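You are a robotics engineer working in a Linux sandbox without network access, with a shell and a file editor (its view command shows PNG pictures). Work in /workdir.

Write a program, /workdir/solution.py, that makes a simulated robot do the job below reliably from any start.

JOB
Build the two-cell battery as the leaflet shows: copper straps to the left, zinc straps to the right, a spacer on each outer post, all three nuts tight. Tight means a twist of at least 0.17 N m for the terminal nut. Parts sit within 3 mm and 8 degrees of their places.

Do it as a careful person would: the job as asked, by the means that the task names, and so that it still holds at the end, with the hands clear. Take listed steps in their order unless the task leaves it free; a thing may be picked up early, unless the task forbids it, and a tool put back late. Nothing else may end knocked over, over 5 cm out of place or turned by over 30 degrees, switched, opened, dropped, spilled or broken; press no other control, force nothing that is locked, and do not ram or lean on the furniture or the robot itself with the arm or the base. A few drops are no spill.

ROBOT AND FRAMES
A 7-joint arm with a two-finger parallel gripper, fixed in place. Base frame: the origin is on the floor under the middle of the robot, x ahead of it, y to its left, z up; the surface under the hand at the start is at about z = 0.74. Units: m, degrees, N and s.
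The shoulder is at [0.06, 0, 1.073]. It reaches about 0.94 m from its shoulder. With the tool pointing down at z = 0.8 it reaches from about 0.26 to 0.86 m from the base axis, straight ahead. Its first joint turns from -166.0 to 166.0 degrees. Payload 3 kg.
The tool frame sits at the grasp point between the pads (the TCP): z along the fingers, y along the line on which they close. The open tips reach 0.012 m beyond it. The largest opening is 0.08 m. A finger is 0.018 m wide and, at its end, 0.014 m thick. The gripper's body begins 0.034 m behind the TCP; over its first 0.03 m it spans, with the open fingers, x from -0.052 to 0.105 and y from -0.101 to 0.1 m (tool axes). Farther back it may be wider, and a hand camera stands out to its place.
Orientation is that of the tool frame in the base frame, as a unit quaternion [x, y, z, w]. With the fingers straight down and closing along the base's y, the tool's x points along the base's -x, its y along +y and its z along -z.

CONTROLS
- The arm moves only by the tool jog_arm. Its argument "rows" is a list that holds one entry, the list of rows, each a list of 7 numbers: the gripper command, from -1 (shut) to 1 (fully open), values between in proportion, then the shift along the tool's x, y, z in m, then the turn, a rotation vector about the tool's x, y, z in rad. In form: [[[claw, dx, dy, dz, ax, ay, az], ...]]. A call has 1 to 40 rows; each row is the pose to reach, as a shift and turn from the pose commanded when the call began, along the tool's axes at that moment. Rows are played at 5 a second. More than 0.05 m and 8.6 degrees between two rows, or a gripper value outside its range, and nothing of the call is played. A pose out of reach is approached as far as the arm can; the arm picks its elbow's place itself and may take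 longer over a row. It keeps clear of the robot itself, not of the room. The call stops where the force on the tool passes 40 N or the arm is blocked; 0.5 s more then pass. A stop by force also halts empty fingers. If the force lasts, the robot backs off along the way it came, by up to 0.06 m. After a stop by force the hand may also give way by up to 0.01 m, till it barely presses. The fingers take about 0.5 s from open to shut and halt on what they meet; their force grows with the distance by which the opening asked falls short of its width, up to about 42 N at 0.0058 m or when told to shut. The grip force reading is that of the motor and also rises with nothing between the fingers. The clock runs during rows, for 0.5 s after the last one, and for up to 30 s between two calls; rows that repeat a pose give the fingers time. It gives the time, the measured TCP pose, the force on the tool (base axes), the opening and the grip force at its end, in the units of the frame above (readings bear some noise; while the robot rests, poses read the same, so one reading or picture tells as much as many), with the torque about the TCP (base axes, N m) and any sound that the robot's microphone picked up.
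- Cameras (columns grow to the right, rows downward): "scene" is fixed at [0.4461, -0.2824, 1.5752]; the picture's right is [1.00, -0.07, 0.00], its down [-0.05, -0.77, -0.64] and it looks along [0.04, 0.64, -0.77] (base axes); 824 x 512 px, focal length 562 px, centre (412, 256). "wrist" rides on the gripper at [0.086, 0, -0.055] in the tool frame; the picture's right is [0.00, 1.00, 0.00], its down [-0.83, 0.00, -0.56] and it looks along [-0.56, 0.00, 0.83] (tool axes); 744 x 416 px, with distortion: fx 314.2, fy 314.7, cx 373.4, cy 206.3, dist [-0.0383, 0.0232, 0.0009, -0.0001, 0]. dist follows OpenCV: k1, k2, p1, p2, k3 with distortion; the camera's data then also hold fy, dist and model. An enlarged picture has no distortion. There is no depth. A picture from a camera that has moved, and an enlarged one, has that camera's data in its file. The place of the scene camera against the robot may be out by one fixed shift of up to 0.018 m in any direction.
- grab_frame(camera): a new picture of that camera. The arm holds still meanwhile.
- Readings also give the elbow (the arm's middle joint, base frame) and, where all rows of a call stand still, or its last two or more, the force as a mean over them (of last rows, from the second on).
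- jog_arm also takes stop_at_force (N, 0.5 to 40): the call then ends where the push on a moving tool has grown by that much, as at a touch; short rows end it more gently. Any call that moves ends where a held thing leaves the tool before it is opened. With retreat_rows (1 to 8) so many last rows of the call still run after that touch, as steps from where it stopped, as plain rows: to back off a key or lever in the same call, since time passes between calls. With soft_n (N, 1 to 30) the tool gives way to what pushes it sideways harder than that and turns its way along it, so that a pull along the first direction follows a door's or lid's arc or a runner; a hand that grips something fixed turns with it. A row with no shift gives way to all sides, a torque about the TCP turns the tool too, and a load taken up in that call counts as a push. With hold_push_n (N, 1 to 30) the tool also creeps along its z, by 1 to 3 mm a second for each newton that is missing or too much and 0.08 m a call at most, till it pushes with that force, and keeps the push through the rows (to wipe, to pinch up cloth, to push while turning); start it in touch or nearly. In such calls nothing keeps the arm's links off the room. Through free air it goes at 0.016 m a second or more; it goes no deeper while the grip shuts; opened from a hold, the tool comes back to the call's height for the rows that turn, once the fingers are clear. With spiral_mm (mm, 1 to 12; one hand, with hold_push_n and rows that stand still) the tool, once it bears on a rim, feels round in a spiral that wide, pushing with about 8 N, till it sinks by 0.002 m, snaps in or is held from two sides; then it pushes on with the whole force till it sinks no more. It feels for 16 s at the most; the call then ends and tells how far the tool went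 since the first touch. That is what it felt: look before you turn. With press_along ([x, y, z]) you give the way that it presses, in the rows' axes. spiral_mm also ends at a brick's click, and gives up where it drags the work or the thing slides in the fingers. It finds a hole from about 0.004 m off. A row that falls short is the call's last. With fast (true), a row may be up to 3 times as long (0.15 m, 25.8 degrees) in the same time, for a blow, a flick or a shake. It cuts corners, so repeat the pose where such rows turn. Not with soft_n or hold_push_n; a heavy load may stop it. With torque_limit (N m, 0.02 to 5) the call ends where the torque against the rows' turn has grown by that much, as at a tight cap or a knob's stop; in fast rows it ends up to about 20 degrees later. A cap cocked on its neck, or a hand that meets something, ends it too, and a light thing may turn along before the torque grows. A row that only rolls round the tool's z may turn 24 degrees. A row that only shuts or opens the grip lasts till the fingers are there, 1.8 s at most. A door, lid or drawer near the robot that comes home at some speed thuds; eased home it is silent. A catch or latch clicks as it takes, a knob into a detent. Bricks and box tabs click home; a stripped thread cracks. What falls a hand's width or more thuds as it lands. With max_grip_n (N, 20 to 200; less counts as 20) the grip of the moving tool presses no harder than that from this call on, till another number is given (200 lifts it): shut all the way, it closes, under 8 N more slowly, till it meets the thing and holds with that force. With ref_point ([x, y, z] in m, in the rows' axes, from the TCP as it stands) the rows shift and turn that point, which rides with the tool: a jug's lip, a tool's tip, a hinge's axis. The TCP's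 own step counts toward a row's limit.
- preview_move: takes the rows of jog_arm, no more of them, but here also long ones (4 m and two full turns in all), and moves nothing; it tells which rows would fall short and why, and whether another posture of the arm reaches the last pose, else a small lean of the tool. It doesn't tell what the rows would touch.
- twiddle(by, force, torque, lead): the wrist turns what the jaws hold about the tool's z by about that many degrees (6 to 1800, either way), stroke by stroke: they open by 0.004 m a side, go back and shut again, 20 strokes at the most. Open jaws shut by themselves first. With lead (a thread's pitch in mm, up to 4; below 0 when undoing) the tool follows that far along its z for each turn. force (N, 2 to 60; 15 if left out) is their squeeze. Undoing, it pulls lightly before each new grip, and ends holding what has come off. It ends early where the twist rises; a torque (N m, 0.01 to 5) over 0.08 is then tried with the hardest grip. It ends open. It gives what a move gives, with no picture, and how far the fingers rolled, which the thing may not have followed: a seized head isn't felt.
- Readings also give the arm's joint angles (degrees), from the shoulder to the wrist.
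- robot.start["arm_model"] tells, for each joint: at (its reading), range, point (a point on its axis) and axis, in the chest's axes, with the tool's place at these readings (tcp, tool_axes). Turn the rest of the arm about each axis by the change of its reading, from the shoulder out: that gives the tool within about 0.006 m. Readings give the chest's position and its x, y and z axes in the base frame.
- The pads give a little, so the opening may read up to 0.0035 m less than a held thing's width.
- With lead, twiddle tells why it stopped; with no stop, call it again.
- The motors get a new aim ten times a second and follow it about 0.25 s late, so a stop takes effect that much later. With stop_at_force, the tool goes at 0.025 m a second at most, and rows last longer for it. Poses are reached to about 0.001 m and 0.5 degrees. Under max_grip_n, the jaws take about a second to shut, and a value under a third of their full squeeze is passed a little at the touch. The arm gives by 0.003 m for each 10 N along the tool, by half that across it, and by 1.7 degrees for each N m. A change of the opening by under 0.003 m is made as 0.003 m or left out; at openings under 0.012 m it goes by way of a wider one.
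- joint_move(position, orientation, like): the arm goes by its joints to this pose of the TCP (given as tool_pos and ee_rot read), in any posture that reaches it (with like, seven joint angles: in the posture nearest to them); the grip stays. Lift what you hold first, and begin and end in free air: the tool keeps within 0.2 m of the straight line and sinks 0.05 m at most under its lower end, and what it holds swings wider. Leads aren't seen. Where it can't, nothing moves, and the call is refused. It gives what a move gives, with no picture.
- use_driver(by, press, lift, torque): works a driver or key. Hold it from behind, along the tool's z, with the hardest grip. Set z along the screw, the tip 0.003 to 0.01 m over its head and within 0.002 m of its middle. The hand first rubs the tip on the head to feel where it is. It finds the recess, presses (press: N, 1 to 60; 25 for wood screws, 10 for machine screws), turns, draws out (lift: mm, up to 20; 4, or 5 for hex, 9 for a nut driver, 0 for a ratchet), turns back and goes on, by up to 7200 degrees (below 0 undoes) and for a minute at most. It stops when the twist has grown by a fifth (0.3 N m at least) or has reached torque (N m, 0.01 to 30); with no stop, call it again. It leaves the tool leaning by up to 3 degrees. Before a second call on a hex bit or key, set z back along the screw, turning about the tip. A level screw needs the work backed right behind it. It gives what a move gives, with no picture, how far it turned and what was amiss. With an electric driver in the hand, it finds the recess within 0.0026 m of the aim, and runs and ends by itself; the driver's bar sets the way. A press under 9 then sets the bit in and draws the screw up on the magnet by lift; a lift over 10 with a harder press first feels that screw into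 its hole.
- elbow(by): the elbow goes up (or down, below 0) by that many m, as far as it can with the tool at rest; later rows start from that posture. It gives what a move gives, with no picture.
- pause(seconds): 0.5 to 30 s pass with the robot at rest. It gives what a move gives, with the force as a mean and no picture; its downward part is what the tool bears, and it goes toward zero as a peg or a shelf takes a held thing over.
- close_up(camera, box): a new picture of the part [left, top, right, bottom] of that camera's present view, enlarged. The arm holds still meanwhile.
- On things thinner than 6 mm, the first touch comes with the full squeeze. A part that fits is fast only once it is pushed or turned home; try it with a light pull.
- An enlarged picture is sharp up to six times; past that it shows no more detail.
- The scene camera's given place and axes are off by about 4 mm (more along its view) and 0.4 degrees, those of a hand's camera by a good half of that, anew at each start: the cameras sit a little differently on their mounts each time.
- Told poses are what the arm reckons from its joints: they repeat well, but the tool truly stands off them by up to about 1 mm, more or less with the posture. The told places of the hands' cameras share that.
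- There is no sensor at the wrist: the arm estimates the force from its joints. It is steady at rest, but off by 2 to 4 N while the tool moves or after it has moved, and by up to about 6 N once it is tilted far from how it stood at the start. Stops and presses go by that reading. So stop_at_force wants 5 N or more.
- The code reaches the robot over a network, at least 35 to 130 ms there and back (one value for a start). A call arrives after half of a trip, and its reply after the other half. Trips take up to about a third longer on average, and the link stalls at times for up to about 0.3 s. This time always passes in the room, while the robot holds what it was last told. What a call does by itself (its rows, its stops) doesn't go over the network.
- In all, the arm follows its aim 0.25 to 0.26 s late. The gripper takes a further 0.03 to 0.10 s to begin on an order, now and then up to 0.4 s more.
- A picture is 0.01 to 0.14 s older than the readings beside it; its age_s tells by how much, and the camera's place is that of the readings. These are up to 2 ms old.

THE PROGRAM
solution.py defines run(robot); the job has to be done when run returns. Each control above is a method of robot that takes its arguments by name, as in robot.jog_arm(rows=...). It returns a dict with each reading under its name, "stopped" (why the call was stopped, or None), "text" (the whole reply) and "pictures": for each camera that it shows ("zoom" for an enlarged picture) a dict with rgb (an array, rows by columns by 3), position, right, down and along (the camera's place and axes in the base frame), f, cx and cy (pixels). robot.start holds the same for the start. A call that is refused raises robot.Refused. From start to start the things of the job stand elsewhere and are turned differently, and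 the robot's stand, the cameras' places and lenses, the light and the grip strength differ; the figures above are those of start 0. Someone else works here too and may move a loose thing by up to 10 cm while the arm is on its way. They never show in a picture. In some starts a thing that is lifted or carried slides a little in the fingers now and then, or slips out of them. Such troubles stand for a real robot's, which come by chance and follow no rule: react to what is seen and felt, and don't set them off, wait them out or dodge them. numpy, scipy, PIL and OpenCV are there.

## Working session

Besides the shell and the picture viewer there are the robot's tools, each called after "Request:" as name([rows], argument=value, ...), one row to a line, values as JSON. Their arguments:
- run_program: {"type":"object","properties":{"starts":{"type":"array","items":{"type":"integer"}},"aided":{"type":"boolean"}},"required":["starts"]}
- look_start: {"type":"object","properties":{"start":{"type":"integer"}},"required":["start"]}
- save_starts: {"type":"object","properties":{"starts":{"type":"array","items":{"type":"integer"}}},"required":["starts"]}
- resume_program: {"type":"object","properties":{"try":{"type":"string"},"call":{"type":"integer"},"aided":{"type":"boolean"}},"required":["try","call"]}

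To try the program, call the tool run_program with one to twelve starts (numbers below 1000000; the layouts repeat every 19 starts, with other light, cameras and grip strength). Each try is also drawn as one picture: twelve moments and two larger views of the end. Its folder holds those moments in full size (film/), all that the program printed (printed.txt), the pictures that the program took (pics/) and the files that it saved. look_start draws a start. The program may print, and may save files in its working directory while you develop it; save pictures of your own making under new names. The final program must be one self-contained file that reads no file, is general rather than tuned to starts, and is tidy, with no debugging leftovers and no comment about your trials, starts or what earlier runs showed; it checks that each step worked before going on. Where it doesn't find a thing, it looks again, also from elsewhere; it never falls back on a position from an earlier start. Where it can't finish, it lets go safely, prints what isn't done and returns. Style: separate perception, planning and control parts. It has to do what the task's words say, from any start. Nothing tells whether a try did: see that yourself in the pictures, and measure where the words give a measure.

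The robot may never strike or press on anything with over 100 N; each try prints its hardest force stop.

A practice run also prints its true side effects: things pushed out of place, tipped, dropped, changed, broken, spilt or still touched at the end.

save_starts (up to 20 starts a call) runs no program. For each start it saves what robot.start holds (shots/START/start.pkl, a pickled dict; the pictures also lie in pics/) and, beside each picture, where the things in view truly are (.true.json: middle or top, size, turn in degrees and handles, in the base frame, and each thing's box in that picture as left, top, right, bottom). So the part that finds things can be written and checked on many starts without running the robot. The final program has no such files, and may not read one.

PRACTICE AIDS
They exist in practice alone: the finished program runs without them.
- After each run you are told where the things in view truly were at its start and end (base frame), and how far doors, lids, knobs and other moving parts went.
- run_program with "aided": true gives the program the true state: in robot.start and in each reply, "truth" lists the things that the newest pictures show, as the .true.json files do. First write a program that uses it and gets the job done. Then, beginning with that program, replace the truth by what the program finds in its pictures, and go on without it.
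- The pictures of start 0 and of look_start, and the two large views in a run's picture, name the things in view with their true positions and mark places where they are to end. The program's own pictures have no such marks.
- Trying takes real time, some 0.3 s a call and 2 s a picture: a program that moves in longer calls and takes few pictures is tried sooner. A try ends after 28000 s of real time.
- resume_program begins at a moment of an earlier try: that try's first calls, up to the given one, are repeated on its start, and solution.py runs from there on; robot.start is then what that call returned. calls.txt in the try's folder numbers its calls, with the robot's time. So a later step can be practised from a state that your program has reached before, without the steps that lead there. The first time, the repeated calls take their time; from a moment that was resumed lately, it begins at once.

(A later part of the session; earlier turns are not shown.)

```bash
cd /workdir; cat dev/src/25_scene.py dev/src/30_vision.py
```

```text
# ======================================================================================
# What is known of the scene
# ======================================================================================

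@dataclass(eq=False)
class Thing:
    shape: Shape
    pose: np.ndarray
    settled: bool = False
    regrasped: bool = False


@dataclass
class Scene:
    """The table's origin is the middle of its near edge, and its x points away."""
    table: np.ndarray
    table_size: np.ndarray
    things: list = field(default_factory=list)

    def all(self, shape):
        return [thing for thing in self.things if thing.shape is shape]

    def besides(self, *left_out):
        return [(t.shape, t.pose) for t in self.things if t not in left_out]


class Ground:
    """Height map of the table and what stands on it, widened by several margins.

    Whatever clears the map can also be lifted straight up. Beyond the table there may
    be walls, except on the robot's side.
    """
    CELL = 0.002
    MARGINS = np.array([0.002, 0.004, 0.008, 0.014, 0.022], np.float32)

    def __init__(self, scene, without=()):
        self.frame = invert(scene.table @ pose((-0.2, -0.7, 0.0)))
        heights = np.full((int(1.2 / self.CELL), int(1.4 / self.CELL)), 2.0, np.float32)
        self.shape = heights.shape
        depth, half = scene.table_size / [1, 2]
        heights[:round((0.2 + depth) / self.CELL),
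                round((0.7 - half) / self.CELL):round((0.7 + half) / self.CELL)] = TABLE_Z
        heights[:round(0.17 / self.CELL)] = TABLE_Z
        for thing in scene.things:
            if thing not in without:
                points = apply(thing.pose, thing.shape.skin)
                np.maximum.at(heights.ravel(), self.cells(points), points[:, 2])
        discs = [cv2.getStructuringElement(cv2.MORPH_ELLIPSE, (2 * round(m / self.CELL) + 1,) * 2)
                 for m in self.MARGINS]
        self.maps = np.stack([cv2.dilate(heights, disc).ravel() for disc in discs], axis=1)

    def cells(self, points):
        frame = self.frame.astype(points.dtype)
        xy = (points[..., :2] @ frame[:2, :2].T + frame[:2, 3]) / self.CELL
        row, column = (np.clip(xy[..., k].astype(np.int32), 0, self.shape[k] - 1) for k in (0, 1))
        return row * self.shape[1] + column

    def height(self, points, level=0):
        return self.maps[self.cells(points), level]

    def headroom(self, T, points):
        """For each pose and margin, the least height of the points over the map."""
        room = []
        for first in range(0, len(T), 128):
            placed = apply(T[first:first + 128].astype(np.float32), points)
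            room.append((placed[..., 2:] - self.maps[self.cells(placed)]).min(axis=1))
        return np.concatenate(room)


# ======================================================================================
# Perception: pictures, and matching shapes to them
# ======================================================================================

# A tint is log(R/G), log(B/G), counted from that of the table top. The tints of a material
# lie within some width of a line between two ends.
TINTS = {
    "table": ((-0.02, 0.02), (0.01, -0.01), 0.045),
    "brass": ((0.20, -0.50), (0.42, -1.05), 0.10),
    "copper": ((0.50, -0.33), (0.90, -0.70), 0.08),
    "clay": ((0.20, -0.20), (0.24, -0.26), 0.045),
    "steel": ((0.09, -0.09), (0.16, -0.18), 0.05),
    "paper": ((0.11, -0.11), (0.16, -0.16), 0.05),
    "wood": ((0.33, -0.38), (0.46, -0.54), 0.06),
    "dark wood": ((0.28, -0.15), (0.45, -0.32), 0.06),
    "red": ((0.55, -0.12), (1.10, -0.17), 0.09),
}
DIRECTIONS = 8
FAIR = 0.48


class Camera:
    """What has been learnt about the wrist camera: its seat and its colour cast."""

    def __init__(self):
        self.seat = pose()
        self.cast = np.zeros(2, np.float32)


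class View:
    """One undistorted picture. Cover holds, for each pixel, how far off a finger hides it."""

    def __init__(self, picture, camera, fingers=()):
        self.rgb = np.asarray(picture["rgb"], np.uint8)
        axes = np.column_stack([picture["right"], picture["down"], picture["along"]])
        self.told = pose(picture["position"], Rotation.from_matrix(axes).as_matrix())
        self.f = float(picture["f"])
        self.centre = np.array([picture["cx"], picture["cy"]], np.float32) - 0.5
        self.camera = camera
        self.height, self.width = self.rgb.shape[:2]
        self.cover = np.full((self.height, self.width), np.inf, np.float32)
        for uv, depth in sorted(map(self.project, fingers), key=lambda seen: -seen[1].min()):
            outline = cv2.convexHull(np.clip(uv, -1e4, 1e4).astype(np.int32))
            cv2.fillConvexPoly(self.cover, outline, depth.min())
        self.maps = {}

    @property
    def pose(self):
        return self.told @ self.camera.seat

    @property
    def eye(self):
        return self.pose[:3, 3]

    def pixels(self, local):
        depth = np.maximum(local[..., 2], 1e-3)
        return local[..., :2] * (self.f / depth)[..., None] + self.centre, depth

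    def project(self, points):
        return self.pixels(apply(invert(self.pose), points))

    def cells(self, uv, depth):
        """Flat pixel indices, and whether a point at that depth shows there."""
        u, v = np.rint(uv[..., 0]), np.rint(uv[..., 1])
        inside = (u >= 2) & (u < self.width - 2) & (v >= 2) & (v < self.height - 2)
        index = np.where(inside, v * self.width + u, 0).astype(np.int32)
        return index, inside & (depth < self.cover.ravel()[index])

    def blurred(self, width):
        return cv2.GaussianBlur(self.rgb.astype(np.float32), (0, 0), width) + 8.0

    @cached_property
    def tint(self):
        logs = np.log(self.blurred(0.7))
        return cv2.GaussianBlur(logs[..., ::2] - logs[..., 1:2], (0, 0), 0.7)

    @cached_property
    def slopes(self):
        """Colour gradients along u and v, in units of the picture's own noise."""
        sharp, level, slopes = self.blurred(0.7), self.blurred(3.0), []
        for way in ((1, 0), (0, 1)):
            slope = cv2.Sobel(sharp, cv2.CV_32F, *way, scale=0.125) / level
            colour = cv2.GaussianBlur(slope[..., ::2] - slope[..., 1:2], (0, 0), 0.7)
            slopes.append(np.dstack([slope.mean(axis=2), colour]))
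        du, dv = slopes
        noise = np.median(np.linalg.norm(du[::3, ::3], axis=2))
        return du / (2.5 * noise + 0.004), dv / (2.5 * noise + 0.004)

    def edge_strength(self, du, dv, nu, nv):
        across, along = du * nu + dv * nv, du * nv - dv * nu
        across, along = (np.sqrt(np.einsum("...c,...c", g, g)) for g in (across, along))
        return np.maximum(across - along, 0.0)

    def edge_map(self, spread):
        """For each direction of an edge's normal: is there one within spread pixels?"""
        if spread not in self.maps:
            disc = cv2.getStructuringElement(cv2.MORPH_ELLIPSE, (2 * spread + 1,) * 2)
            layers = []
            for nu, nv, _ in heading(np.arange(DIRECTIONS) * 180.0 / DIRECTIONS).tolist():
                strength = self.edge_strength(*self.slopes, nu, nv)
                layer = cv2.dilate(strength ** 2 / (strength ** 2 + 4.0), disc)
                layers.append(cv2.GaussianBlur(layer, (0, 0), 0.5 * spread + 0.3))
            layers = np.maximum(np.array(layers) - 0.5 * np.mean(layers, axis=0), 0.0)
            self.maps[spread] = (255 * layers).astype(np.uint8).reshape(DIRECTIONS, -1)
        return self.maps[spread]

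    def likeness(self, material):
        """How much each pixel looks like the material, from 0 to 255."""
        if material not in self.maps:
            first, last, width = map(np.float32, TINTS[material])
            line, off = last - first, self.tint - self.camera.cast - first
            off -= np.clip(off @ line / (line @ line), 0, 1)[..., None] * line
            far = (off[..., 0] ** 2 + off[..., 1] ** 2) / width ** 2
            self.maps[material] = (255 / (1 + far ** 2)).astype(np.uint8)
        return self.maps[material]


@dataclass
class Fit:
    pose: np.ndarray
    quality: float
    seen: float


def visible_edges(shape, T, view, others):
    """Points and tangents, in the base frame, of the edges that the view shows."""
    eye = apply(invert(T), view.eye)
    rows = shape.fine_edges
    rays = unit(eye - rows[:, 0])
    rows = rows[np.einsum("nkc,nc->nk", rows[:, 2:], rays).max(axis=1) > 0.05]
    sides = np.concatenate([piece.outline(eye, shape.step) for piece in shape.pieces])
    points = apply(T, np.concatenate([rows[:, 0], sides]))
    tangents = np.concatenate([rows[:, 1], np.tile(UP, (len(sides), 1))]) @ T[:3, :3].T
    shown = view.cells(*view.project(points))[1]
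    total = len(points)
    points, tangents = points[shown], tangents[shown]
    rays = unit(view.eye - points)
    free = np.ones(len(points), bool)
    for other, place in [(shape, T), *others]:
        to_other = apply(place, other.middle) - points
        if (np.linalg.norm(np.cross(to_other, rays), axis=1) < other.size).any():
            free &= ~other.blocks(apply(invert(place), points), rays @ place[:3, :3])
    return points[free], tangents[free], free.sum() / max(total, 1)


def edge_candidates(view, points, tangents, pivot, reach, keep=5):
    """Looks across each edge point for edges in the picture.

    Gives their offsets and weights, the size of a pixel, and how a small shift and a
    turn about the pivot move the point across its edge. All lengths are metres there.
    """
    uv, depth = view.project(points)
    along = unit(view.project(points + 1e-4 * tangents)[0] - uv)
    normal = np.column_stack([along[:, 1], -along[:, 0]])
    pixel = depth / view.f
    slant = -np.einsum("nc,nc->n", normal, uv - view.centre) / view.f
    across = np.column_stack([normal, slant]) @ view.pose[:3, :3].T
    jacobian = np.hstack([across, np.cross(points - pivot, across)])
    half = int(np.clip(reach / np.median(pixel), 3, 90))
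    offsets = np.arange(-half, half + 1, dtype=np.float32)
    where = (uv[:, None] + normal[:, None] * offsets[:, None]).astype(np.float32)
    du, dv = (cv2.remap(s, where, None, cv2.INTER_LINEAR) for s in view.slopes)
    strength = view.edge_strength(du, dv, normal[:, None, :1], normal[:, None, 1:])
    strength *= view.cells(where, depth[:, None])[1]
    a, b, c = strength[:, :-2], strength[:, 1:-1], strength[:, 2:]
    weight = np.where((b > a) & (b >= c), b ** 2 / (b ** 2 + 2.0), 0.0)
    exact = offsets[1:-1] + np.clip(0.5 * (a - c) / np.minimum(a - 2 * b + c, -1e-6), -1, 1)
    best = np.argsort(-weight, axis=1)[:, :keep]
    return (np.take_along_axis(exact, best, 1) * pixel[:, None],
            np.take_along_axis(weight, best, 1), pixel, jacobian)


def fit_shape(shape, guess, views, slack, reach, frame=np.eye(3), others=(), pivot=None):
    """Moves a shape till its edges lie on those of the pictures.

    Slack holds the expected errors of the guess: three shifts and three turns along the
    axes of the frame, about the pivot. Reach is how far off an edge may be at first.
    """
    pivot = shape.middle if pivot is None else pivot
    root = np.kron(np.eye(2), frame) * np.r_[slack[:3], np.radians(slack[3:])]
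    prior = np.linalg.inv(root @ root.T)
    random = np.random.default_rng(0)
    T, moved, quality, seen = guess, np.zeros(6), 0.0, 0.0
    for width, starts in ((reach, 40), (reach / 2.5, 12), (reach / 6, 1), (0.0, 0)):
        centre = apply(T, pivot)
        edges = [(v, *visible_edges(shape, T, v, others)) for v in views]
        found = [edge_candidates(v, p, t, centre, width) for v, p, t, _ in edges if len(p) > 5]
        if not found:
            return Fit(guess, 0.0, 0.0)
        offset, weight, pixel, J = (np.concatenate(column) for column in zip(*found))
        sharp = np.hypot(0.6 * pixel, 0.00008)[:, None]
        if not starts:
            quality = (weight * np.exp(-0.125 * (offset / sharp) ** 2)).max(axis=1).mean()
            seen = sum(share for *_, share in edges)
            break
        x = random.normal(size=(starts, 6)) @ root.T
        x *= np.minimum(1.0, 0.4 * width / np.sqrt(((x @ J.T) ** 2).mean(axis=1)))[:, None]
        x[0] = 0.0
        for blur in width * np.array([0.25, 0.17, 0.12, 0.08, 0.05, 0.03, 0.015, 0.0, 0.0]):
            sigma = np.hypot(sharp, blur)
            miss = offset - (x @ J.T)[..., None]
            vote = weight * np.exp(-0.5 * (miss / sigma) ** 2)
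            mass = vote.sum(axis=2) + 0.15
            scale = 0.3 / (mass * sigma[:, 0] ** 2)
            H = np.einsum("kn,ni,nj->kij", (mass - 0.15) * scale, J, J, optimize=True) + prior
            g = ((vote * miss).sum(axis=2) * scale) @ J - (x + moved) @ prior
            x += np.linalg.solve(H, g[..., None])[..., 0]
        cost = 0.5 * np.einsum("ki,ij,kj->k", x + moved, prior, x + moved)
        step = x[np.argmax(0.3 * np.log(mass).sum(axis=1) - cost)]
        moved += step
        R = Rotation.from_rotvec(step[3:]).as_matrix()
        T = pose(centre + step[:3] - R @ centre, R) @ T
    return Fit(T, float(quality), float(seen))


def calibrate(camera, base, views, rounds=2):
    """Finds the camera's true seat from views of the base. Gives the base's pose, or None."""
    marks = []
    for view in views:
        fit = fit_shape(BASE, base, [view], (0.003, 0.003, 0.003, 0.5, 0.5, 0.8), 0.009)
        if fit.quality > 0.4:
            points = visible_edges(BASE, fit.pose, view, ())[0][::5]
            marks.append((view, apply(invert(fit.pose), points), view.project(points)[0]))
    if len(marks) < 3:
        return None

    def poses(x):
        x = x * [*[0.002] * 3, *[0.004] * 3, 0.02, 0.02, 0.0003, 5.0]
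        seat = pose(x[:3], Rotation.from_rotvec(x[3:6]).as_matrix())
        return seat, at_height(base, TABLE_Z) @ pose(x[6:9], turn(UP, x[9]))

    def misses(x):
        seat, place = poses(x)
        rows = [x]
        for view, local, seen in marks:
            uv, depth = view.pixels(apply(invert(view.told @ seat) @ place, local))
            miss = (uv - seen) * depth[:, None] / view.f
            rows.append(miss.ravel() / (0.0001 * np.sqrt(len(local))))
        return np.concatenate(rows)

    camera.seat, base = poses(least_squares(misses, np.zeros(10), diff_step=1e-3).x)
    return base if rounds == 1 else calibrate(camera, base, views, rounds - 1)
```

```bash
cd /workdir; cat dev/src/70_job.py
```

```text
# ======================================================================================
# Control: the job
# ======================================================================================

TRIES = 12
TIGHT = 0.26


class Builder:
    """Fills the seats one after another, and checks each before it goes on."""

    def __init__(self, robot):
        self.arm = Arm(robot)
        self.lookout = Lookout(self.arm)
        self.todo = leaflet_steps()

    @property
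    def scene(self):
        return self.lookout.scene

    @property
    def base(self):
        return self.lookout.base.pose

    def build(self):
        self.lookout.survey()
        while self.todo:
            self.persist(self.todo[0])
            self.todo.pop(0)

    def persist(self, seat):
        """Works on a seat till it is filled, and recovers from setbacks."""
        for _ in range(TRIES):
            try:
                if self.fill(seat):
                    return
            except Setback as setback:
                print(f"{seat.name}: {setback}")
                place = self.arm.tool[:3, 3]
                if not self.free_hand():
                    self.lookout.look_around(place, Thing(seat.shape, self.base @ seat.pose))
        raise Stuck(f"the {seat.name} did not work out")

    def fill(self, seat):
        """Brings a part to the seat, or on its way there. Tells whether the step is done."""
        transfer, direct = self.choose(seat)
        part = transfer.part
        as_planned = self.approach(transfer)
        if not sits(part, seat, self.base):
            if not as_planned:
                return False
            self.pick(transfer)
            if not direct:
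                self.set_down(transfer.target)
                return False
            part = self.put(transfer.target, seat)
            self.lookout.inspect(part)
        part.settled = sits(part, seat, self.base) and (
            seat.shape is not NUT or self.tighten(part, seat))
        return part.settled

    def choose(self, seat):
        """The easiest transfer for a seat, and whether it goes straight there.

        A part that lies on the base is in the way, so it goes first.
        """
        target = shifted(self.base @ seat.pose, seat.early * UP)
        options = []
        for part in [thing for thing in self.scene.all(seat.shape) if not thing.settled]:
            ground = Ground(self.scene, [part])
            options.append((plan_seating(part, target, ground), True))
            if options[-1][0].cost > (1e6 if part.regrasped else DETOUR_COST):
                options.append((plan_regrasp(part, self.scene, ground), False))
        options = [option for option in options if np.isfinite(option[0].cost)]
        if not options:
            raise Setback("there is none that the hand can get at")
        return min(options, key=lambda option: (not on_base(option[0].part, self.base),
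                                                option[0].cost))

    def approach(self, transfer):
        """Takes a close look at the part. Tells whether the plan for it still holds."""
        planned = transfer.part.pose @ transfer.grip
        self.arm.opening = WIDEST
        self.lookout.travel(backed_off(planned))
        self.lookout.inspect(transfer.part)
        distance, angle = separation(planned, transfer.part.pose @ transfer.grip)
        return distance < 0.005 and angle < 8.0

    def pick(self, transfer):
        arm, part = self.arm, transfer.part
        grasp = part.pose @ transfer.grip
        across, arm.opening = openings(part.shape)
        arm.play(np.array([backed_off(grasp)] * 3))
        if arm.feel(grasp):
            raise Setback("the hand met something on its way to the part")
        arm.shut(GRIP if part.shape.body.bore > 0.01 else FIRM_GRIP)
        if abs(arm.width - across) > 0.004:
            raise Setback("the fingers missed the part")
        self.scene.things.remove(part)
        arm.load = Thing(part.shape, invert(transfer.grip))

    def carry_over(self, target):
        """Brings the held part over a target. Gives how far it is above it."""
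        lift = CARRY_Z - apply(target, self.arm.load.shape.hull)[:, 2].min()
        self.lookout.travel(self.arm.holding(target, lift))
        return lift

    def put(self, target, seat):
        """Carries the held part to its seat and lets go of it there."""
        arm = self.arm
        lift = self.carry_over(target)
        for attempt in range(3):
            self.lookout.inspect_load()
            arm.hover(arm.holding(target, lift))
            if seat.post is not None:
                self.thread(target, self.base @ pose(seat.post * EX), groping=attempt > 0)
            elif not arm.feel(arm.holding(target, 0.014)):
                arm.hover(arm.holding(target, 0.014))
                arm.creep(arm.holding(target))
            if arm.tool[2, 3] - arm.holding(target)[2, 3] < 0.0025:
                return self.release(shifted(target, -seat.early * UP))
            arm.move(at_height(arm.aim, arm.holding(target, lift)[2, 3]), stride=0.01)
        raise Setback("the part does not go down")

    def thread(self, target, post, groping):
        """Lowers the held part with its hole over the stud, as far as it will go."""
        arm, lug = self.arm, self.arm.load.shape.lug
        level = apply(post, STUD_TOP * UP)[2] - target[2, 3] - (lug.low if lug else 0.0)
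        if arm.feel(arm.holding(target, level + 0.016)):
            return
        target = shifted(target, self.lookout.inspect_load(post))
        arm.hover(arm.holding(target, level + 0.003))
        if arm.creep(arm.holding(target)) and groping:
            if (arm.tool @ arm.load.pose)[2, 3] - target[2, 3] > level - 0.002:
                arm.grope()

    def set_down(self, target):
        """Puts the held part on the table, by touch."""
        arm = self.arm
        lift = self.carry_over(target)
        with suppress(Setback):
            self.lookout.inspect_load()
        arm.hover(arm.holding(target, lift))
        if not arm.feel(arm.holding(target, 0.006)):
            arm.hover(arm.holding(target, 0.006))
            arm.creep(arm.holding(target, -0.006))
        part = self.release(target)
        part.regrasped = True
        self.lookout.inspect(part)

    def release(self, place):
        arm, part = self.arm, Thing(self.arm.load.shape, place)
        self.scene.things.append(part)
        arm.open(openings(part.shape)[1])
        arm.feel(backed_off(arm.aim, 0.03))
        arm.opening = WIDEST
        arm.move(backed_off(arm.aim, BACK_OFF - 0.03))
        return part

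    def tighten(self, nut, seat):
        """Runs the nut down. Tells whether it is tight and has come down on the straps."""
        arm, start = self.arm, (self.base @ seat.pose)[:3, 3]
        for _ in range(5):
            grasp = plan_twiddle(np.r_[start[:2], nut.pose[2, 3]])
            arm.opening = openings(NUT)[1]
            self.lookout.travel(backed_off(grasp, 0.03))
            if arm.feel(grasp):
                raise Setback("the hand met something on its way to the nut")
            risen, sunk = arm.twiddle(1800.0, TIGHT)
            nut.pose = shifted(nut.pose, -sunk * UP)
            self.lookout.inspect(nut)
            if risen and abs(start[2] - THREAD - nut.pose[2, 3]) < 0.0025:
                return True
        return False

    def free_hand(self):
        """Sets down what the hand holds and draws back. Tells whether a part was set down."""
        arm = self.arm
        with suppress(Setback):
            if arm.load:
                self.set_down(plan_set_down(arm.load, self.scene))
                return True
        with suppress(Setback):
            if arm.load:
                arm.feel(at_height(arm.aim, TABLE_Z))
        arm.open(min(arm.width + 2 * FINGER_GAP, WIDEST))
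        arm.feel(backed_off(arm.aim, 0.03))
        return False

    def withdraw(self):
        if self.scene:
            self.free_hand()
            self.arm.move(at_height(self.arm.aim, max(self.arm.aim[2, 3], TABLE_Z + 0.25)))


def run(robot):
    builder = Builder(robot)
    try:
        builder.build()
    except (Stuck, robot.Refused) as trouble:
        print(f"Stopped: {trouble}")
    builder.withdraw()
    if builder.todo:
        print("Not done:", ", ".join(seat.name for seat in builder.todo))
    else:
        print("The battery is built and its three nuts are tight.")
```

```bash
cd /workdir; cat dev/src/50_arm.py dev/src/60_lookout.py
```

```text
# ======================================================================================
# Control: the arm and its camera
# ======================================================================================

TOUCH, GRIP, FIRM_GRIP = 8.0, 22.0, 60.0


class Setback(Exception):
    """A step went wrong in a way that a new look and another try may mend."""


class Stuck(Exception):
    """The job cannot go on."""


def paced(leg, stride):
    """Poses along a leg, a row apart, that start and end gently."""
    distance, angle = separation(leg[:-1], leg[1:])
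    effort = np.r_[0.0, np.cumsum(np.maximum(distance / stride, angle / 7.0) + 1e-9)]
    if effort[-1] < 0.002:
        return leg[:0]
    count = int(np.ceil(effort[-1]))
    pace = np.ones(1) if effort[-1] < 0.3 else np.r_[0.3, 0.7, np.ones(count - 1), 0.7, 0.3]
    marks = np.minimum(np.cumsum(pace) / pace.sum(), 1.0) * effort[-1]
    place = np.column_stack([np.interp(marks, effort, leg[:, k, 3]) for k in range(3)])
    return pose(place, Slerp(effort, Rotation.from_matrix(leg[:, :3, :3]))(marks).as_matrix())


class Arm:
    """Moves the tool through poses in the base frame, and takes pictures.

    Tool is the measured pose and load the held part, in the tool's frame. Aim stands for the
    commanded pose; it is drawn toward the measured one, so that errors do not add up.
    """

    def __init__(self, robot):
        self.robot = robot
        self.camera = Camera()
        self.note(robot.start)
        self.aim = self.tool
        self.opening = WIDEST
        self.load = None
        lens = robot.start["pictures"]["wrist"]
        self.lens = lens["f"], np.array([lens["cx"], lens["cy"]])
        self.picture_size = np.array(lens["rgb"].shape[1::-1])

    def note(self, reply):
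        self.tool = pose(reply["tool_pos"], Rotation.from_quat(reply["ee_rot"]).as_matrix())
        self.width = reply["width"]
        self.wrist = reply["joint angles"][-1]
        return reply["stopped"] or ""

    def rows(self, poses):
        relative = invert(self.aim) @ poses
        claw = np.full(len(poses), np.clip(2.0 * self.opening / WIDEST - 1.0, -1.0, 1.0))
        turns = Rotation.from_matrix(relative[:, :3, :3]).as_rotvec()
        return [np.column_stack([claw, relative[:, :3, 3], turns]).tolist()]

    def holding(self, place, lift=0.0):
        """The tool's pose that has the load at a place, or that much above it."""
        return shifted(place, lift * UP) @ invert(self.load.pose)

    def play(self, poses, **options):
        """Plays poses as rows. Gives the reason if the arm stopped on the way."""
        while len(poses):
            count = np.argmax(np.r_[separation(self.aim, poses[:40])[1] > 120.0, True])
            batch, poses, width = poses[:count], poses[count:], self.width
            stopped = self.note(self.robot.jog_arm(rows=self.rows(batch), **options))
            distance, angle = separation(self.tool, batch[-1])
            astray = distance > 0.002 or angle > 1.5
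            self.aim = self.tool if stopped or astray else midway(batch[-1], self.tool)
            if self.load and ("left the tool" in stopped or self.width < 0.001):
                self.load = None
                raise Setback("the part slipped out of the fingers")
            if self.load and abs(self.width - width) > 0.003:
                raise Setback("the part has turned in the fingers")
            if stopped or distance > 0.01 or angle > 5.0:
                return stopped or "the pose was not reached"
        return None

    def move(self, goal, stride=0.03, **options):
        return self.play(paced(np.array([self.aim, goal]), stride), **options)

    def feel(self, goal):
        """Moves slowly, and stops at a touch."""
        return self.move(goal, stride=0.005, stop_at_force=TOUCH)

    def creep(self, goal):
        """Moves so slowly that a touch stays light."""
        return self.move(goal, stride=0.001, stop_at_force=TOUCH)

    def hover(self, goal):
        """Trims the pose till the tool is at the goal as nearly as it can be."""
        for _ in range(3):
            distance, angle = separation(self.tool, goal)
            if distance + 0.0005 * angle > 0.0004:
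                self.play(np.r_[paced(np.array([self.aim, goal]), 0.01), goal[None]])

    def grope(self):
        """Presses the load down lightly, and feels round for the way in."""
        self.play(np.array([self.aim] * 10), hold_push_n=5.0, spiral_mm=3.0,
                  press_along=(-UP @ self.aim[:3, :3]).tolist())
        self.aim = self.tool

    def follow(self, legs):
        up, across, down = legs
        rows = np.concatenate([paced(up, 0.02), paced(across, 0.035), paced(down, 0.025)])
        stopped = self.play(rows)
        if stopped:
            raise Setback(f"the arm stopped on its way: {stopped}")

    def open(self, opening):
        self.opening, self.load = opening, None
        self.play(self.aim[None])

    def shut(self, force):
        self.opening = 0.0
        self.play(self.aim[None], max_grip_n=force)

    def twiddle(self, angle, torque):
        """Turns a nut on its thread, lets go, rises and winds the wrist back.

        Tells whether the twist rose to the torque, and how far the tool sank with the nut.
        """
        wrist, height = self.wrist, self.tool[2, 3]
        lead = float(1000 * np.sign(angle) * THREAD_LEAD)
        stopped = self.note(self.robot.twiddle(by=angle, force=15.0, torque=torque, lead=lead))
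        self.aim, sunk = self.tool, height - self.tool[2, 3]
        self.open(openings(NUT)[1])
        self.feel(backed_off(self.aim, 0.03))
        rolls = pose(rotation=turn(UP, np.linspace(0.0, wrist - self.wrist, 9)))
        self.play(paced(self.aim @ rolls, 0.01))
        return "torque asked for" in stopped, sunk

    def look(self, points=None):
        """A picture that is enlarged to hold the given points, or else the whole view."""
        low, high = np.zeros(2), self.picture_size
        if points is not None:
            local = apply(invert(self.tool @ CAMERA_MOUNT), points)
            uv = local[:, :2] / np.maximum(local[:, 2:], 0.01) * self.lens[0] + self.lens[1]
            uv = np.clip(uv, 0, self.picture_size)
            size = np.clip(np.ptp(uv, axis=0) + 40, self.picture_size / 6, self.picture_size)
            low = np.clip((uv.min(axis=0) + uv.max(axis=0) - size) / 2, 0, high - size)
            high = low + size
        reply = self.robot.close_up(camera="wrist", box=[float(v) for v in (*low, *high)])
        corners = [grid(*zip(np.add(box.low, -0.0007), np.add(box.high, 0.0007)))
                   for box in fingers(self.width, self.width)]
        return View(reply["pictures"]["zoom"], self.camera, [apply(self.tool, c) for c in corners])


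# ======================================================================================
# Control: keeping track of the scene
# ======================================================================================

KIT = {BLOCK: 1, BOARD: 1, SLEEVE: 2, POT: 2, ROD: 2, NUT: 3, SPACER: 2, JAR: 2}


class Lookout:
    """Moves the camera about and keeps the scene up to date.

    Mirages are the places where a close look did not find the thing that was thought there.
    """

    def __init__(self, arm):
        self.arm = arm
        self.scene = None
        self.base = None
        self.mirages = []

    def travel(self, goal, ground=None):
        load = self.arm.load
        points = apply(load.pose, load.shape.hull) if load else np.zeros((0, 3))
        legs = route(self.arm.aim, goal, self.scene, ground or Ground(self.scene), points)
        if legs is None:
            raise Setback("there is no clear way")
        self.arm.follow(legs)

    def views_of(self, points, distance, yaws):
        """Whole views of some points, from those sides that the arm can get to."""
        ground, views = Ground(self.scene), []
        self.arm.opening = WIDEST
        for point, yaw in zip(points, yaws):
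            goal = vantage(point, distance, ground, yaw)
            if goal is not None:
                with suppress(Setback):
                    self.travel(goal, ground)
                    views.append(self.arm.look())
        return views

    def sweep(self, turned=0.0):
        """Views that together show all of the table that the arm can reach."""
        table, side = self.scene.table, 0.27 * self.scene.table_size[1]
        points = [(x, y * side, TABLE_Z + 0.02) for x, y in (
            (0.15, -1), (0.15, 0), (0.15, 1), (0.38, 1), (0.38, 0), (0.38, -1))]
        return self.views_of(apply(table, points), 0.36, [bearing(table[:3, 0]) + turned] * 6)

    def overview(self, direction):
        """From high up: the table, the light's colour and the leaflet."""
        high = pose(SHOULDER + 0.42 * heading(direction) + 0.18 * UP, hand_rotation(direction, -8))
        shares = np.linspace(0.0, 1.0, 20)
        self.arm.play(paced(blend(self.arm.aim, high, shares, shares), 0.04))
        view = self.arm.look()
        self.arm.camera.cast = np.median(view.tint[blue_pixels(view)], axis=0)
        scene = find_table([view])
        leaflet = scene and scene.table_size.min() > 0.5 and find_leaflet([view], scene)
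        if leaflet:
            scene.things.append(leaflet)
            self.scene = scene

    def find_base(self, views):
        """Finds the base, and looks at it from three sides to calibrate the camera."""
        fits = search(BASE, views, self.scene, count=3)
        if not fits:
            return []
        base, more = Thing(BASE, fits[0].pose, settled=True), []
        ground = Ground(replace(self.scene, things=[*self.scene.things, base]))
        middle = base.pose[:3, 3]
        for turned in (-85.0, 0.0, 85.0):
            with suppress(Setback):
                self.travel(pose(middle + 0.23 * UP, hand_rotation(azimuth(middle) + turned)), ground)
                more.append(self.arm.look())
        base.pose = calibrate(self.arm.camera, base.pose, more)
        if base.pose is not None:
            self.scene.things.append(base)
            self.base = base
        return more

    def missing(self):
        return {shape: count - len(self.scene.all(shape)) for shape, count in KIT.items()
                if count > len(self.scene.all(shape))}

    def review(self, views, near=None):
        """Drops what the views show to be gone, and searches them for what is missing."""
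        scene = self.scene
        for thing in [t for t in scene.things if t.shape in KIT and not t.settled]:
            fit = locate(thing.shape, thing.pose, views, scene.besides(thing))
            if fit.seen > 0.6 and fit.quality < FAIR:
                scene.things.remove(thing)
            elif fit.seen > 0.6:
                thing.pose = fit.pose
        for anyhow in (False, True):
            for shape, count in self.missing().items():
                for fit in search(shape, views, scene, near, anyhow and shape in PARTS, 2 * count + 2):
                    refuted = fit.quality < 0.65 and any(
                        span(fit.pose[:3, 3], place) < 0.01 for place in self.mirages)
                    if count and not refuted and not clashes(shape, fit.pose[None], scene)[0]:
                        scene.things.append(Thing(shape, fit.pose))
                        count -= 1

    def survey(self):
        """Finds the table, the base and all the parts."""
        table = find_table([View(self.arm.robot.start["pictures"]["scene"], Camera())])
        middle = apply(table.table, table.table_size[0] / 2 * EX) if table else self.arm.aim[:3, 3]
        for turned in (0.0, -15.0, 15.0, -40.0, 40.0):
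            if not self.scene:
                self.overview(azimuth(middle) + turned)
        if not self.scene:
            raise Stuck("the table and the leaflet are not to be seen")
        self.take_stock()
        if not self.base:
            raise Stuck("the base is not to be seen")

    def take_stock(self):
        """Looks over the whole table, from other sides too while something is missing."""
        for turned in (0.0, 70.0, -60.0):
            views = self.sweep(turned)
            if views and not self.base:
                views += self.find_base(views)
            if views and self.base:
                self.review(views)
                if not self.missing():
                    return

    def look_around(self, point, hunch):
        """After trouble at some point: looks there, and all over if that isn't enough.

        The hunch is a part on its seat, where a lost one may have come to rest.
        """
        point = np.r_[point[:2], TABLE_Z + 0.03]
        views = self.views_of([point] * 2, 0.3, azimuth(point) + np.array([-30.0, 60.0]))
        if views and hunch.shape in self.missing():
            fit = locate(hunch.shape, hunch.pose, views, self.scene.besides())
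            if fit.quality > FAIR + 0.1 and fit.seen > 0.3:
                self.scene.things.append(Thing(hunch.shape, fit.pose))
        if views:
            self.review(views, near=(point, 0.22))
        if self.missing():
            self.take_stock()

    def inspect(self, thing):
        """Takes a close look at a thing from where the hand is."""
        view = self.arm.look(apply(thing.pose, thing.shape.hull))
        fit = locate(thing.shape, thing.pose, [view], self.scene.besides(thing))
        if fit.quality < FAIR or fit.seen < 0.1:
            self.scene.things.remove(thing)
            self.mirages.append(thing.pose[:3, 3])
            raise Setback(f"the {thing.shape.name} is not where it should be")
        thing.pose = fit.pose

    def inspect_load(self, post=None):
        """Finds how the part sits in the fingers. Gives how far the post is off its place."""
        arm, load = self.arm, self.arm.load
        points = apply(arm.tool @ load.pose, load.shape.hull)
        if post is not None:
            points = np.r_[points, apply(post, POST.hull[POST.hull[:, 2] > FLANGE_TOP + 0.004])]
        view = arm.look(points)
        fit = locate_held(load.shape, arm.tool, load.pose, view, self.scene.besides())
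        hold = invert(arm.tool) @ fit.pose
        if fit.quality < FAIR or separation(invert(hold), invert(load.pose))[0] > 0.011:
            raise Setback("the part is not where it was gripped")
        load.pose = hold
        if post is None:
            return np.zeros(3)
        return locate_post(post, view, [*self.scene.besides(self.base), (load.shape, fit.pose)])
```

```bash
cd /workdir; cat dev/src/35_search.py dev/src/40_planning.py
```

```text
# ======================================================================================
# Perception: finding the table and the things on it
# ======================================================================================

def blue_pixels(view):
    blueness = cv2.GaussianBlur(view.tint[..., 1] - view.tint[..., 0], (0, 0), 2.0)
    return (blueness > np.percentile(blueness, 90) - 0.11) & np.isinf(view.cover)


def find_table(views):
    """The rectangle round the blue table top, as an empty scene. None if there is none."""
    cell = 0.005
    ticks = np.arange(-1.3, 1.3, cell)
    floor = grid(ticks, ticks, [TABLE_Z])
    blue = np.zeros(len(floor), bool)
    for view in views:
        uv, depth = view.project(floor)
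        index, shown = view.cells(uv, depth)
        blue |= shown & (depth > 0.05) & blue_pixels(view).ravel()[index]
    mask = cv2.morphologyEx(blue.reshape(len(ticks), -1).astype(np.uint8), cv2.MORPH_OPEN,
                            np.ones((3, 3), np.uint8))
    count, labels, stats, _ = cv2.connectedComponentsWithStats(
        cv2.dilate(mask, np.ones((19, 19), np.uint8)))
    if count < 2:
        return None
    top = floor[((labels == 1 + stats[1:, cv2.CC_STAT_AREA].argmax()) & (mask > 0)).ravel()]
    middle, size, angle = cv2.minAreaRect(top[:, :2].astype(np.float32))
    middle = np.r_[middle, 0.0]
    quarters = round((bearing(middle) - angle) / 90.0)
    size, angle = np.roll(size, quarters) + cell, angle + 90.0 * quarters
    return Scene(pose(middle - heading(angle) * size[0] / 2, turn(UP, angle)), size)


def in_pieces(function, poses, size=2000):
    return np.concatenate([function(poses[k:k + size]) for k in range(0, len(poses), size)])


def colour_match(cores, poses, views):
    """For a stack of poses: how much the views show each material at its points."""
    total, weight = np.zeros(len(poses)), np.zeros(len(poses))
    for view in views:
        relative = (invert(view.pose) @ poses).astype(np.float32)
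        for material in [material for material in cores if material in TINTS]:
            index, shown = view.cells(*view.pixels(apply(relative, cores[material])))
            total += (view.likeness(material).ravel()[index] * shown).mean(axis=1)
            weight += shown.mean(axis=1)
    return total / 255 / (weight + 0.3)


def edge_match(shape, poses, views, tolerance, most=60):
    """For a stack of poses: how well the views show the shape's edges near there."""
    edges = shape.coarse_edges[::1 + len(shape.coarse_edges) // most].astype(np.float32)
    total, weight = np.zeros(len(poses)), np.zeros(len(poses))
    for view in views:
        uv, depth = view.project(apply(poses, shape.middle))
        margin = view.f * shape.size / depth
        near = (np.abs(uv - view.centre) < view.centre.max() + margin[:, None]).all(axis=1)
        if not near.any():
            continue
        relative = (invert(view.pose) @ poses[near]).astype(np.float32)
        eye = -np.einsum("nji,nj->ni", relative[:, :3, :3], relative[:, :3, 3])
        facing = np.any([eye @ edges[:, k].T > (edges[:, k] * edges[:, 0]).sum(axis=1)
                         for k in (2, 3)], axis=0)
        sides = shape.body.outline(eye, 6 * shape.step).astype(np.float32)
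        points = np.concatenate([apply(relative, edges[:, 0]), apply(relative, sides)], axis=1)
        tangents = np.concatenate([edges[:, 1], np.tile(np.float32(UP), (sides.shape[1], 1))])
        t = tangents @ np.swapaxes(relative[:, :3, :3], 1, 2)
        du, dv = (t[..., k] * points[..., 2] - t[..., 2] * points[..., k] for k in (0, 1))
        direction = np.rint(np.arctan2(du, -dv) * (DIRECTIONS / np.pi)).astype(int) % DIRECTIONS
        index, shown = view.cells(*view.pixels(points))
        facing = np.hstack([facing, np.ones(sides.shape[:2], bool)])
        spread = tolerance * view.f / np.median(depth[near])
        found = view.edge_map(2 if spread < 3.2 else 5)[direction, index]
        count = np.maximum(facing.sum(axis=1), 1)
        total[near] += (found * (shown & facing)).sum(axis=1) / count
        weight[near] += (shown & facing).sum(axis=1) / count
    return total / 255 / (weight + 0.5)


def clashes(shape, poses, scene):
    """Which poses would put the shape's body inside a thing that is already known."""
    core = shape.cores[shape.body.material]
    inside = np.zeros((len(poses), len(core)), bool)
    for other, place in scene.besides():
        near = np.linalg.norm(apply(poses, shape.middle) - apply(place, other.middle),
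                              axis=1) < shape.size + other.size
        nests = getattr(other.body, "bore", 0.0) > getattr(shape.body, "radius", 1.0)
        if near.any() and not nests:
            inside[near] |= other.distance(apply(invert(place) @ poses[near], core)) < 0.0005
    return inside.mean(axis=1) > 0.45


def distinct(shape, poses, scores, count, apart):
    """Indices of the best poses that differ by some distance, two at most for one place."""
    marks = [shape.middle, 2 * shape.middle] + ([] if shape.round else [shape.size * EX])
    marks, chosen, scores = apply(poses, np.array(marks)), [], scores.copy()
    while len(chosen) < count and scores.max() > 0:
        chosen.append(scores.argmax())
        gaps = np.linalg.norm(marks - marks[chosen[-1]], axis=2)
        same_place = gaps[:, 0] < apart
        scores[same_place if same_place[chosen].sum() > 1 else gaps.max(axis=1) < apart] = 0
    return chosen


def colour_at(piece, points, views):
    """How much the views show the piece's colour round each of the points."""
    total, seen = np.zeros(len(points)), np.full(len(points), 0.3)
    breadth = np.median(np.ptp(piece.hull(0.01), axis=0))
    for view in views:
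        uv, depth = view.project(points)
        index, shown = view.cells(uv, depth)
        if shown.any():
            blur = 1 + int(0.6 * breadth * view.f / np.median(depth[shown]))
            total += cv2.blur(view.likeness(piece.material), (blur, blur)).ravel()[index] * shown
            seen += shown
    return total / 255 / seen


def resting_poses(shape, stance, spots, views, tolerance, most):
    """Poses of a shape that rests in the stance, turned any way, on some of the spots."""
    turns = np.arange(0.0, 360.0, np.degrees(min(1.6 * tolerance / shape.size, 0.8)))
    rotations = turn(UP, [0.0] if shape.round and abs(stance[2, 2]) > 0.99 else turns) @ stance
    mark = shape.pieces[shape.mark]
    places = spots - UP * ((shape.hull - mark.middle) @ stance[2]).min()
    if mark.material in TINTS:
        colour = colour_at(mark, places, views)
        best = np.argsort(-colour)[:most // len(rotations)]
        places = places[best[colour[best] > 0.08]]
    return pose(places[:, None] - rotations @ mark.middle, rotations).reshape(-1, 4, 4)


def guesses(shape, stances, spots, views, scene, tolerance, count):
    """The most likely rough poses of a shape."""
    poses = np.concatenate([resting_poses(shape, stance, spots, views, tolerance,
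                                          100000 // len(stances)) for stance in stances])
    if not len(poses):
        return []
    first = in_pieces(lambda T: edge_match(shape, T, views, tolerance, most=24) if shape is JAR
                      else colour_match(shape.cores, T, views), poses)
    poses = poses[np.argsort(-first)[:15000]]
    poses = poses[~clashes(shape, poses, scene)][:5000]
    if not len(poses):
        return []
    scores = in_pieces(lambda T: edge_match(shape, T, views, tolerance, most=100)
                       * (0.3 + colour_match(shape.cores, T, views)), poses)
    return poses[distinct(shape, poses, scores, count, 0.5 * shape.size)]


def find_leaflet(views, scene):
    """The leaflet faces the robot and leans back. Its white margin borders on the table."""
    half, stance = LEAFLET.body.high[1], turn(EY, LEAFLET_LEAN)
    across, up = np.linspace(-half + 0.01, half - 0.01, 8), np.linspace(0.02, 0.14, 3)
    margin = np.r_[grid([0.0], across, [0.007]), grid([0.0], [0.007 - half, half - 0.007], up)]
    border = np.r_[grid([0.0], across, [-0.012]), grid([0.0], [-0.012 - half, half + 0.012], [0.02])]
    depth, width = scene.table_size
    places = grid(np.arange(0.2, depth, 0.008), np.arange(half - width / 2, width / 2 - half, 0.008),
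                  [TABLE_Z])
    poses = scene.table @ pose(places[:, None], turn(UP, np.arange(-30.0, 31.0, 2.0)) @ stance)
    poses = poses.reshape(-1, 4, 4)
    scores = in_pieces(lambda T: colour_match({"paper": margin}, T, views)
                       * colour_match({"table": border}, T, views), poses)
    if scores.max() < 0.2:
        return None
    return Thing(LEAFLET, poses[scores.argmax()])


def upright(T, pivot):
    """The pose stood upright by the least turn about a point of the thing."""
    axis = unit(np.cross(T[:3, 2], UP))
    R = turn(axis, lean(T)) @ T[:3, :3]
    return pose(apply(T, pivot) - R @ pivot, R)


def best_views(shape, T, views, count):
    """The views that show the most of a thing, and largest."""
    def worth(view):
        uv, depth = view.project(apply(T, shape.hull[::7]))
        return view.cells(uv, depth)[1].mean() ** 2 * view.f / np.median(depth)
    return sorted(views, key=worth, reverse=True)[:count]


def locate(shape, guess, views, others, error=0.003):
    """Refines a rough pose. A thing counts as level unless a leaning pose fits clearly better."""
    views = best_views(shape, guess, views, 4)
    yaw = np.degrees(error / shape.size) if not shape.round else 0.01
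    level = Fit(guess, 0.0, 0.0)
    if lean(guess) < 30:
        level = fit_shape(shape, upright(guess, shape.middle), views,
                          (error, error, 0.0005, 0.1, 0.1, yaw), 3 * error, others=others)
        if shape not in PARTS:
            return level
    tilt = np.degrees(min(error / shape.size, 0.2))
    free = fit_shape(shape, guess, views, (error, error, 0.003, tilt, tilt, tilt), 3 * error,
                     others=others)
    return free if free.quality > level.quality + 0.05 else level


def locate_held(shape, tool, hold, view, others):
    """Refines a part's pose in the fingers. It can slide and turn, but only along the pads."""
    fits = []
    for shift, angle in ((0.002, 4.0), (0.005, 12.0)):
        slack = (shift, 0.0005, 1.3 * shift, 0.7, angle, 1.5 * angle)
        fits.append(fit_shape(shape, tool @ hold, [view], slack, 4 * shift, tool[:3, :3], others,
                              pivot=invert(hold)[:3, 3]))
        if fits[-1].quality > 0.62:
            break
    return max(fits, key=lambda fit: fit.quality)


def locate_post(post, view, others):
    """How far a post shows off its place, across the line of sight."""
    tip = apply(post, STUD_TOP * UP)
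    sight = unit(tip - view.eye)
    level = unit(np.cross(UP, sight))
    frame = np.column_stack([level, np.cross(sight, level), sight])
    fit = fit_shape(POST, post, [view], (0.001, 0.001, 1e-5, 0.01, 0.01, 0.01), 0.003, frame,
                    others, pivot=STUD_TOP * UP)
    return apply(fit.pose, STUD_TOP * UP) - tip if fit.quality > FAIR else np.zeros(3)


def stances(shape, anyhow):
    """How a thing may rest: as it is put out for the job, or anyhow after a fall."""
    if not anyhow:
        return turn(EY, [0.0, 25.0, 90.0] if shape is NUT else [0.0])
    if shape.round:
        return turn(EY, [0.0, 25.0] if shape is SPACER else [0, 25, 65, 90, 115, 155, 180])
    roll = np.degrees(np.arccos((shape.body.radius - shape.lug.radius) / STRAP_REACH))
    rolls = np.r_[roll, -roll, np.arange(0.0, 360.0, 45.0)]
    return np.concatenate([turn(EY, [0.0, 180.0]), turn(EY, 90.0) @ turn(UP, rolls),
                           *[turn(EY, tilt) @ turn(UP, rolls[:2]) for tilt in (65.0, 115.0)]])


def search(shape, views, scene, near=None, anyhow=False, count=5):
    """Fits of the shape to the views, the best first. Near is a point and a radius."""
    tolerance = 0.003 if shape in PARTS else 0.007
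    depth, width = scene.table_size
    spots = apply(scene.table, grid(np.arange(0.0, depth, 1.4 * tolerance),
                                    np.arange(-width / 2, width / 2, 1.4 * tolerance), [TABLE_Z]))
    if near:
        spots = spots[span(spots, near[0]) < near[1]]
    if shape in (NUT, SPACER) or anyhow:
        supports = Ground(scene, [t for t in scene.things if t.shape not in (BASE, BOARD, BLOCK)])
        raised = np.column_stack([spots[:, :2], supports.height(spots, 2 if shape is ROD else 0)])
        spots = np.r_[spots, raised[np.abs(raised[:, 2] - TABLE_Z - 0.025) < 0.02]]
    elif shape is ROD:
        spots[:, 2] += BLOCK_HOLES[0, 2]
    rough = guesses(shape, stances(shape, anyhow), spots, views, scene, tolerance, count)
    fits = [locate(shape, T, views, scene.besides(), tolerance) for T in rough]
    fits = [fit for fit in fits if fit.quality > FAIR and fit.seen > 0.5]
    return sorted(fits, key=lambda fit: -fit.quality * (
        1.0 + colour_match(shape.cores, fit.pose[None], views)[0]))


# ======================================================================================
# Planning: reach, clearance, routes, places to look from
# ======================================================================================

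SHOULDER = np.array([0.06, 0.0, 1.073])
ARM_STRETCH, WRIST_OFFSET, WRIST_TO_TOOL = 0.719, 0.088, 0.207
ROLL_MIDDLE, ROLL_RANGE = 45.0, 154.0
MOST_TILT = 56.0
WIDEST = 0.08
PAD_HALF, PAD_BACK, PAD_TIP = 0.009, -0.008, 0.012
CAMERA_MOUNT = pose((0.086, 0.0, -0.055), turn(EY, -34.2) @ turn(UP, 90.0))
FIELD_OF_VIEW = np.array([1.1, 0.62])
CARRY_Z = TABLE_Z + 0.14
BACK_OFF = 0.055

HAND = [Box("hand", (-0.022, -0.102, -0.060), (0.022, 0.102, -0.034)),
        Box("hand", (-0.031, -0.102, -0.105), (0.031, 0.102, -0.060)),
        Box("hand", (-0.052, -0.018, -0.090), (-0.022, 0.018, -0.044)),
        Box("hand", (0.070, -0.017, -0.110), (0.107, 0.017, -0.048)),
        Box("hand", (0.022, -0.017, -0.110), (0.070, 0.017, -0.075))]
WRIST = Tube("hand", 0.058, -0.26, -0.105)
HAND_POINTS = np.concatenate([box.hull(0.011) for box in HAND] + [WRIST.hull(0.02)])


def fingers(shut, wide):
    """Boxes that hold the fingers at all openings from shut to wide."""
    boxes = []
    for half, inner, outer, back, front in ((PAD_HALF, 0.0, 0.0145, PAD_BACK, PAD_TIP),
                                            (0.0100, 0.004, 0.022, -0.020, PAD_BACK),
                                            (0.0110, 0.006, 0.028, -0.036, -0.020)):
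        near, far = shut / 2 + inner, wide / 2 + outer
        boxes += [Box("hand", (-half, near, back), (half, far, front)),
                  Box("hand", (-half, -far, back), (half, -near, front))]
    return boxes


@cache
def finger_points(shut, wide, step):
    return np.concatenate([box.hull(step) for box in fingers(shut, wide)])


def hand_rotation(yaw, pitch=0.0):
    """Fingers down, camera looking along yaw; pitch swings the fingers that way too."""
    return turn(UP, yaw) @ turn(EY, -np.asarray(pitch, float)) @ np.diag([-1.0, 1.0, -1.0])


def azimuth(point):
    return bearing(point - SHOULDER)


def backed_off(T, distance=BACK_OFF):
    return T @ pose((0.0, 0.0, -distance))


def swing_and_yaw(T):
    """The hand's swing away from straight down, and its yaw within the wrist's range."""
    z = T[..., :3, 2]
    swing = unit(np.cross(z, UP)) * np.arccos(np.clip(-z[..., 2:], -1.0, 1.0))
    level = Rotation.from_rotvec(-swing).as_matrix() @ T[..., :3, :3]
    return swing, wrap(bearing(-level[..., 0]), azimuth(T[..., :3, 3]) + ROLL_MIDDLE)


def posture_cost(T, steady=False):
    """How awkward a stack of tool poses is for the arm; infinite if out of reach.

    Where the hand has to be steady, its tilt counts double.
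    """
    z, place = T[:, :3, 2], T[:, :3, 3]
    flange = place - WRIST_TO_TOOL * z - SHOULDER
    axial = (flange * z).sum(axis=1)
    radial = np.linalg.norm(flange - axial[:, None] * z, axis=1)
    spare = ARM_STRETCH - np.hypot(axial, radial - WRIST_OFFSET)
    roll = np.abs(swing_and_yaw(T)[1] - azimuth(place) - ROLL_MIDDLE)
    tilt = 180.0 - lean(T)
    cost = ((1 + steady) * (tilt / 35.0) ** 2 + 2.0 * np.maximum(1.0 - spare / 0.02, 0.0) ** 2
            + 0.2 * (roll / ROLL_RANGE) ** 2 + np.maximum(roll - 135.0, 0.0) / 15.0)
    cramped = (span(place, SHOULDER) < 0.25) | ((span(flange, 0.0) < 0.33) & (tilt > 35.0))
    barred = cramped | (spare < 0.002) | (roll > ROLL_RANGE) | (tilt > MOST_TILT)
    return np.where(barred, np.inf, cost)


def crowding(T, ground, shut, wide):
    """How tight it is for the hand at a stack of poses; infinite if it would hit."""
    tips = finger_points(shut, wide, 0.005)
    tight_tips = ground.headroom(T, tips) < [0.0002, 0.001, 0.0015, 0.0015, 0.0015]
    tight_body = ground.headroom(T, HAND_POINTS) < [0.0, 0.002, 0.005, 0.009, 0.014]
    cost = tight_tips @ [0.0, 1.0, 0.3, 0.1, 0.0] + tight_body @ [0.0, 0.0, 1.0, 0.4, 0.15]
    return np.where(tight_tips[:, 0] | tight_body[:, 1], np.inf, cost)


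def blend(start, goal, shares, turns):
    """Poses between two, with separate progress for the place and for the rotation."""
    (swing0, yaw0), (swing1, yaw1) = swing_and_yaw(start), swing_and_yaw(goal)
    swing = Rotation.from_rotvec(swing0 + np.outer(turns, swing1 - swing0)).as_matrix()
    place = start[:3, 3] + np.outer(shares, goal[:3, 3] - start[:3, 3])
    return pose(place, swing @ hand_rotation(yaw0 + turns * (yaw1 - yaw0)))


def route(start, goal, scene, ground, load=np.zeros((0, 3))):
    """Legs that go up, across and down, clear of all things. None if there is no way."""
    points = np.concatenate([HAND_POINTS, finger_points(0.0, WIDEST, 0.01), load])
    s = np.linspace(0.0, 1.0, 61)
    detour = apply(scene.table, (0.15, 0.0, 0.0)) - (start[:3, 3] + goal[:3, 3]) / 2
    ways = []
    for bow, (begin, end) in itertools.product((0.0, 0.5, 1.0), ((0, 1), (0, 0.5), (0.5, 1))):
        path = blend(start, goal, s, np.clip((s - begin) / (end - begin), 0.0, 1.0))
        path = shifted(path, bow * np.outer(np.sin(np.pi * s), detour * [1, 1, 0]))
        over_parts = CARRY_Z - apply(path, points)[..., 2].min(axis=1)
        over_ground = 0.012 - ground.headroom(path, points)[:, 2]
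        need = path[:, 2, 3] + np.maximum(over_parts, over_ground)
        need = np.minimum(np.maximum.accumulate(need), np.maximum.accumulate(need[::-1])[::-1])
        path[:, 2, 3] = np.maximum(need, path[:, 2, 3])
        if path[:, 2, 3].max() < 1.35 and np.isfinite(posture_cost(path[3:-3])).all():
            ways.append((path[:, 2, 3].max() + 0.05 * bow, len(ways), path))
            if over_ground.max() < over_parts.max() + 0.02:
                break
    if not ways:
        return None
    path = min(ways)[2]
    return [np.array([start, path[0]]), path, np.array([path[-1], goal])]


def vantage(point, distance, ground, yaw=None, slant=15.0):
    """A free tool pose from which the camera looks at the point, near that yaw and slant."""
    yaw = azimuth(point) if yaw is None else yaw
    turns, slants = grid(np.arange(-180.0, 180.0, 15.0), np.arange(0.0, 61.0, 7.5)).T
    eye = hand_rotation(yaw + turns, slants - 34.2) @ CAMERA_MOUNT[:3, :3]
    T = pose(point - distance * eye[..., 2], eye) @ invert(CAMERA_MOUNT)
    cost = 0.3 * posture_cost(T) + np.abs(turns) / 40.0 + np.abs(slants - slant) / 10.0
    points = np.concatenate([HAND_POINTS, finger_points(0.0, WIDEST, 0.01)])
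    cost[ground.headroom(T, points)[:, -1] < 0.02] = np.inf
    return T[cost.argmin()] if np.isfinite(cost.min()) else None
```

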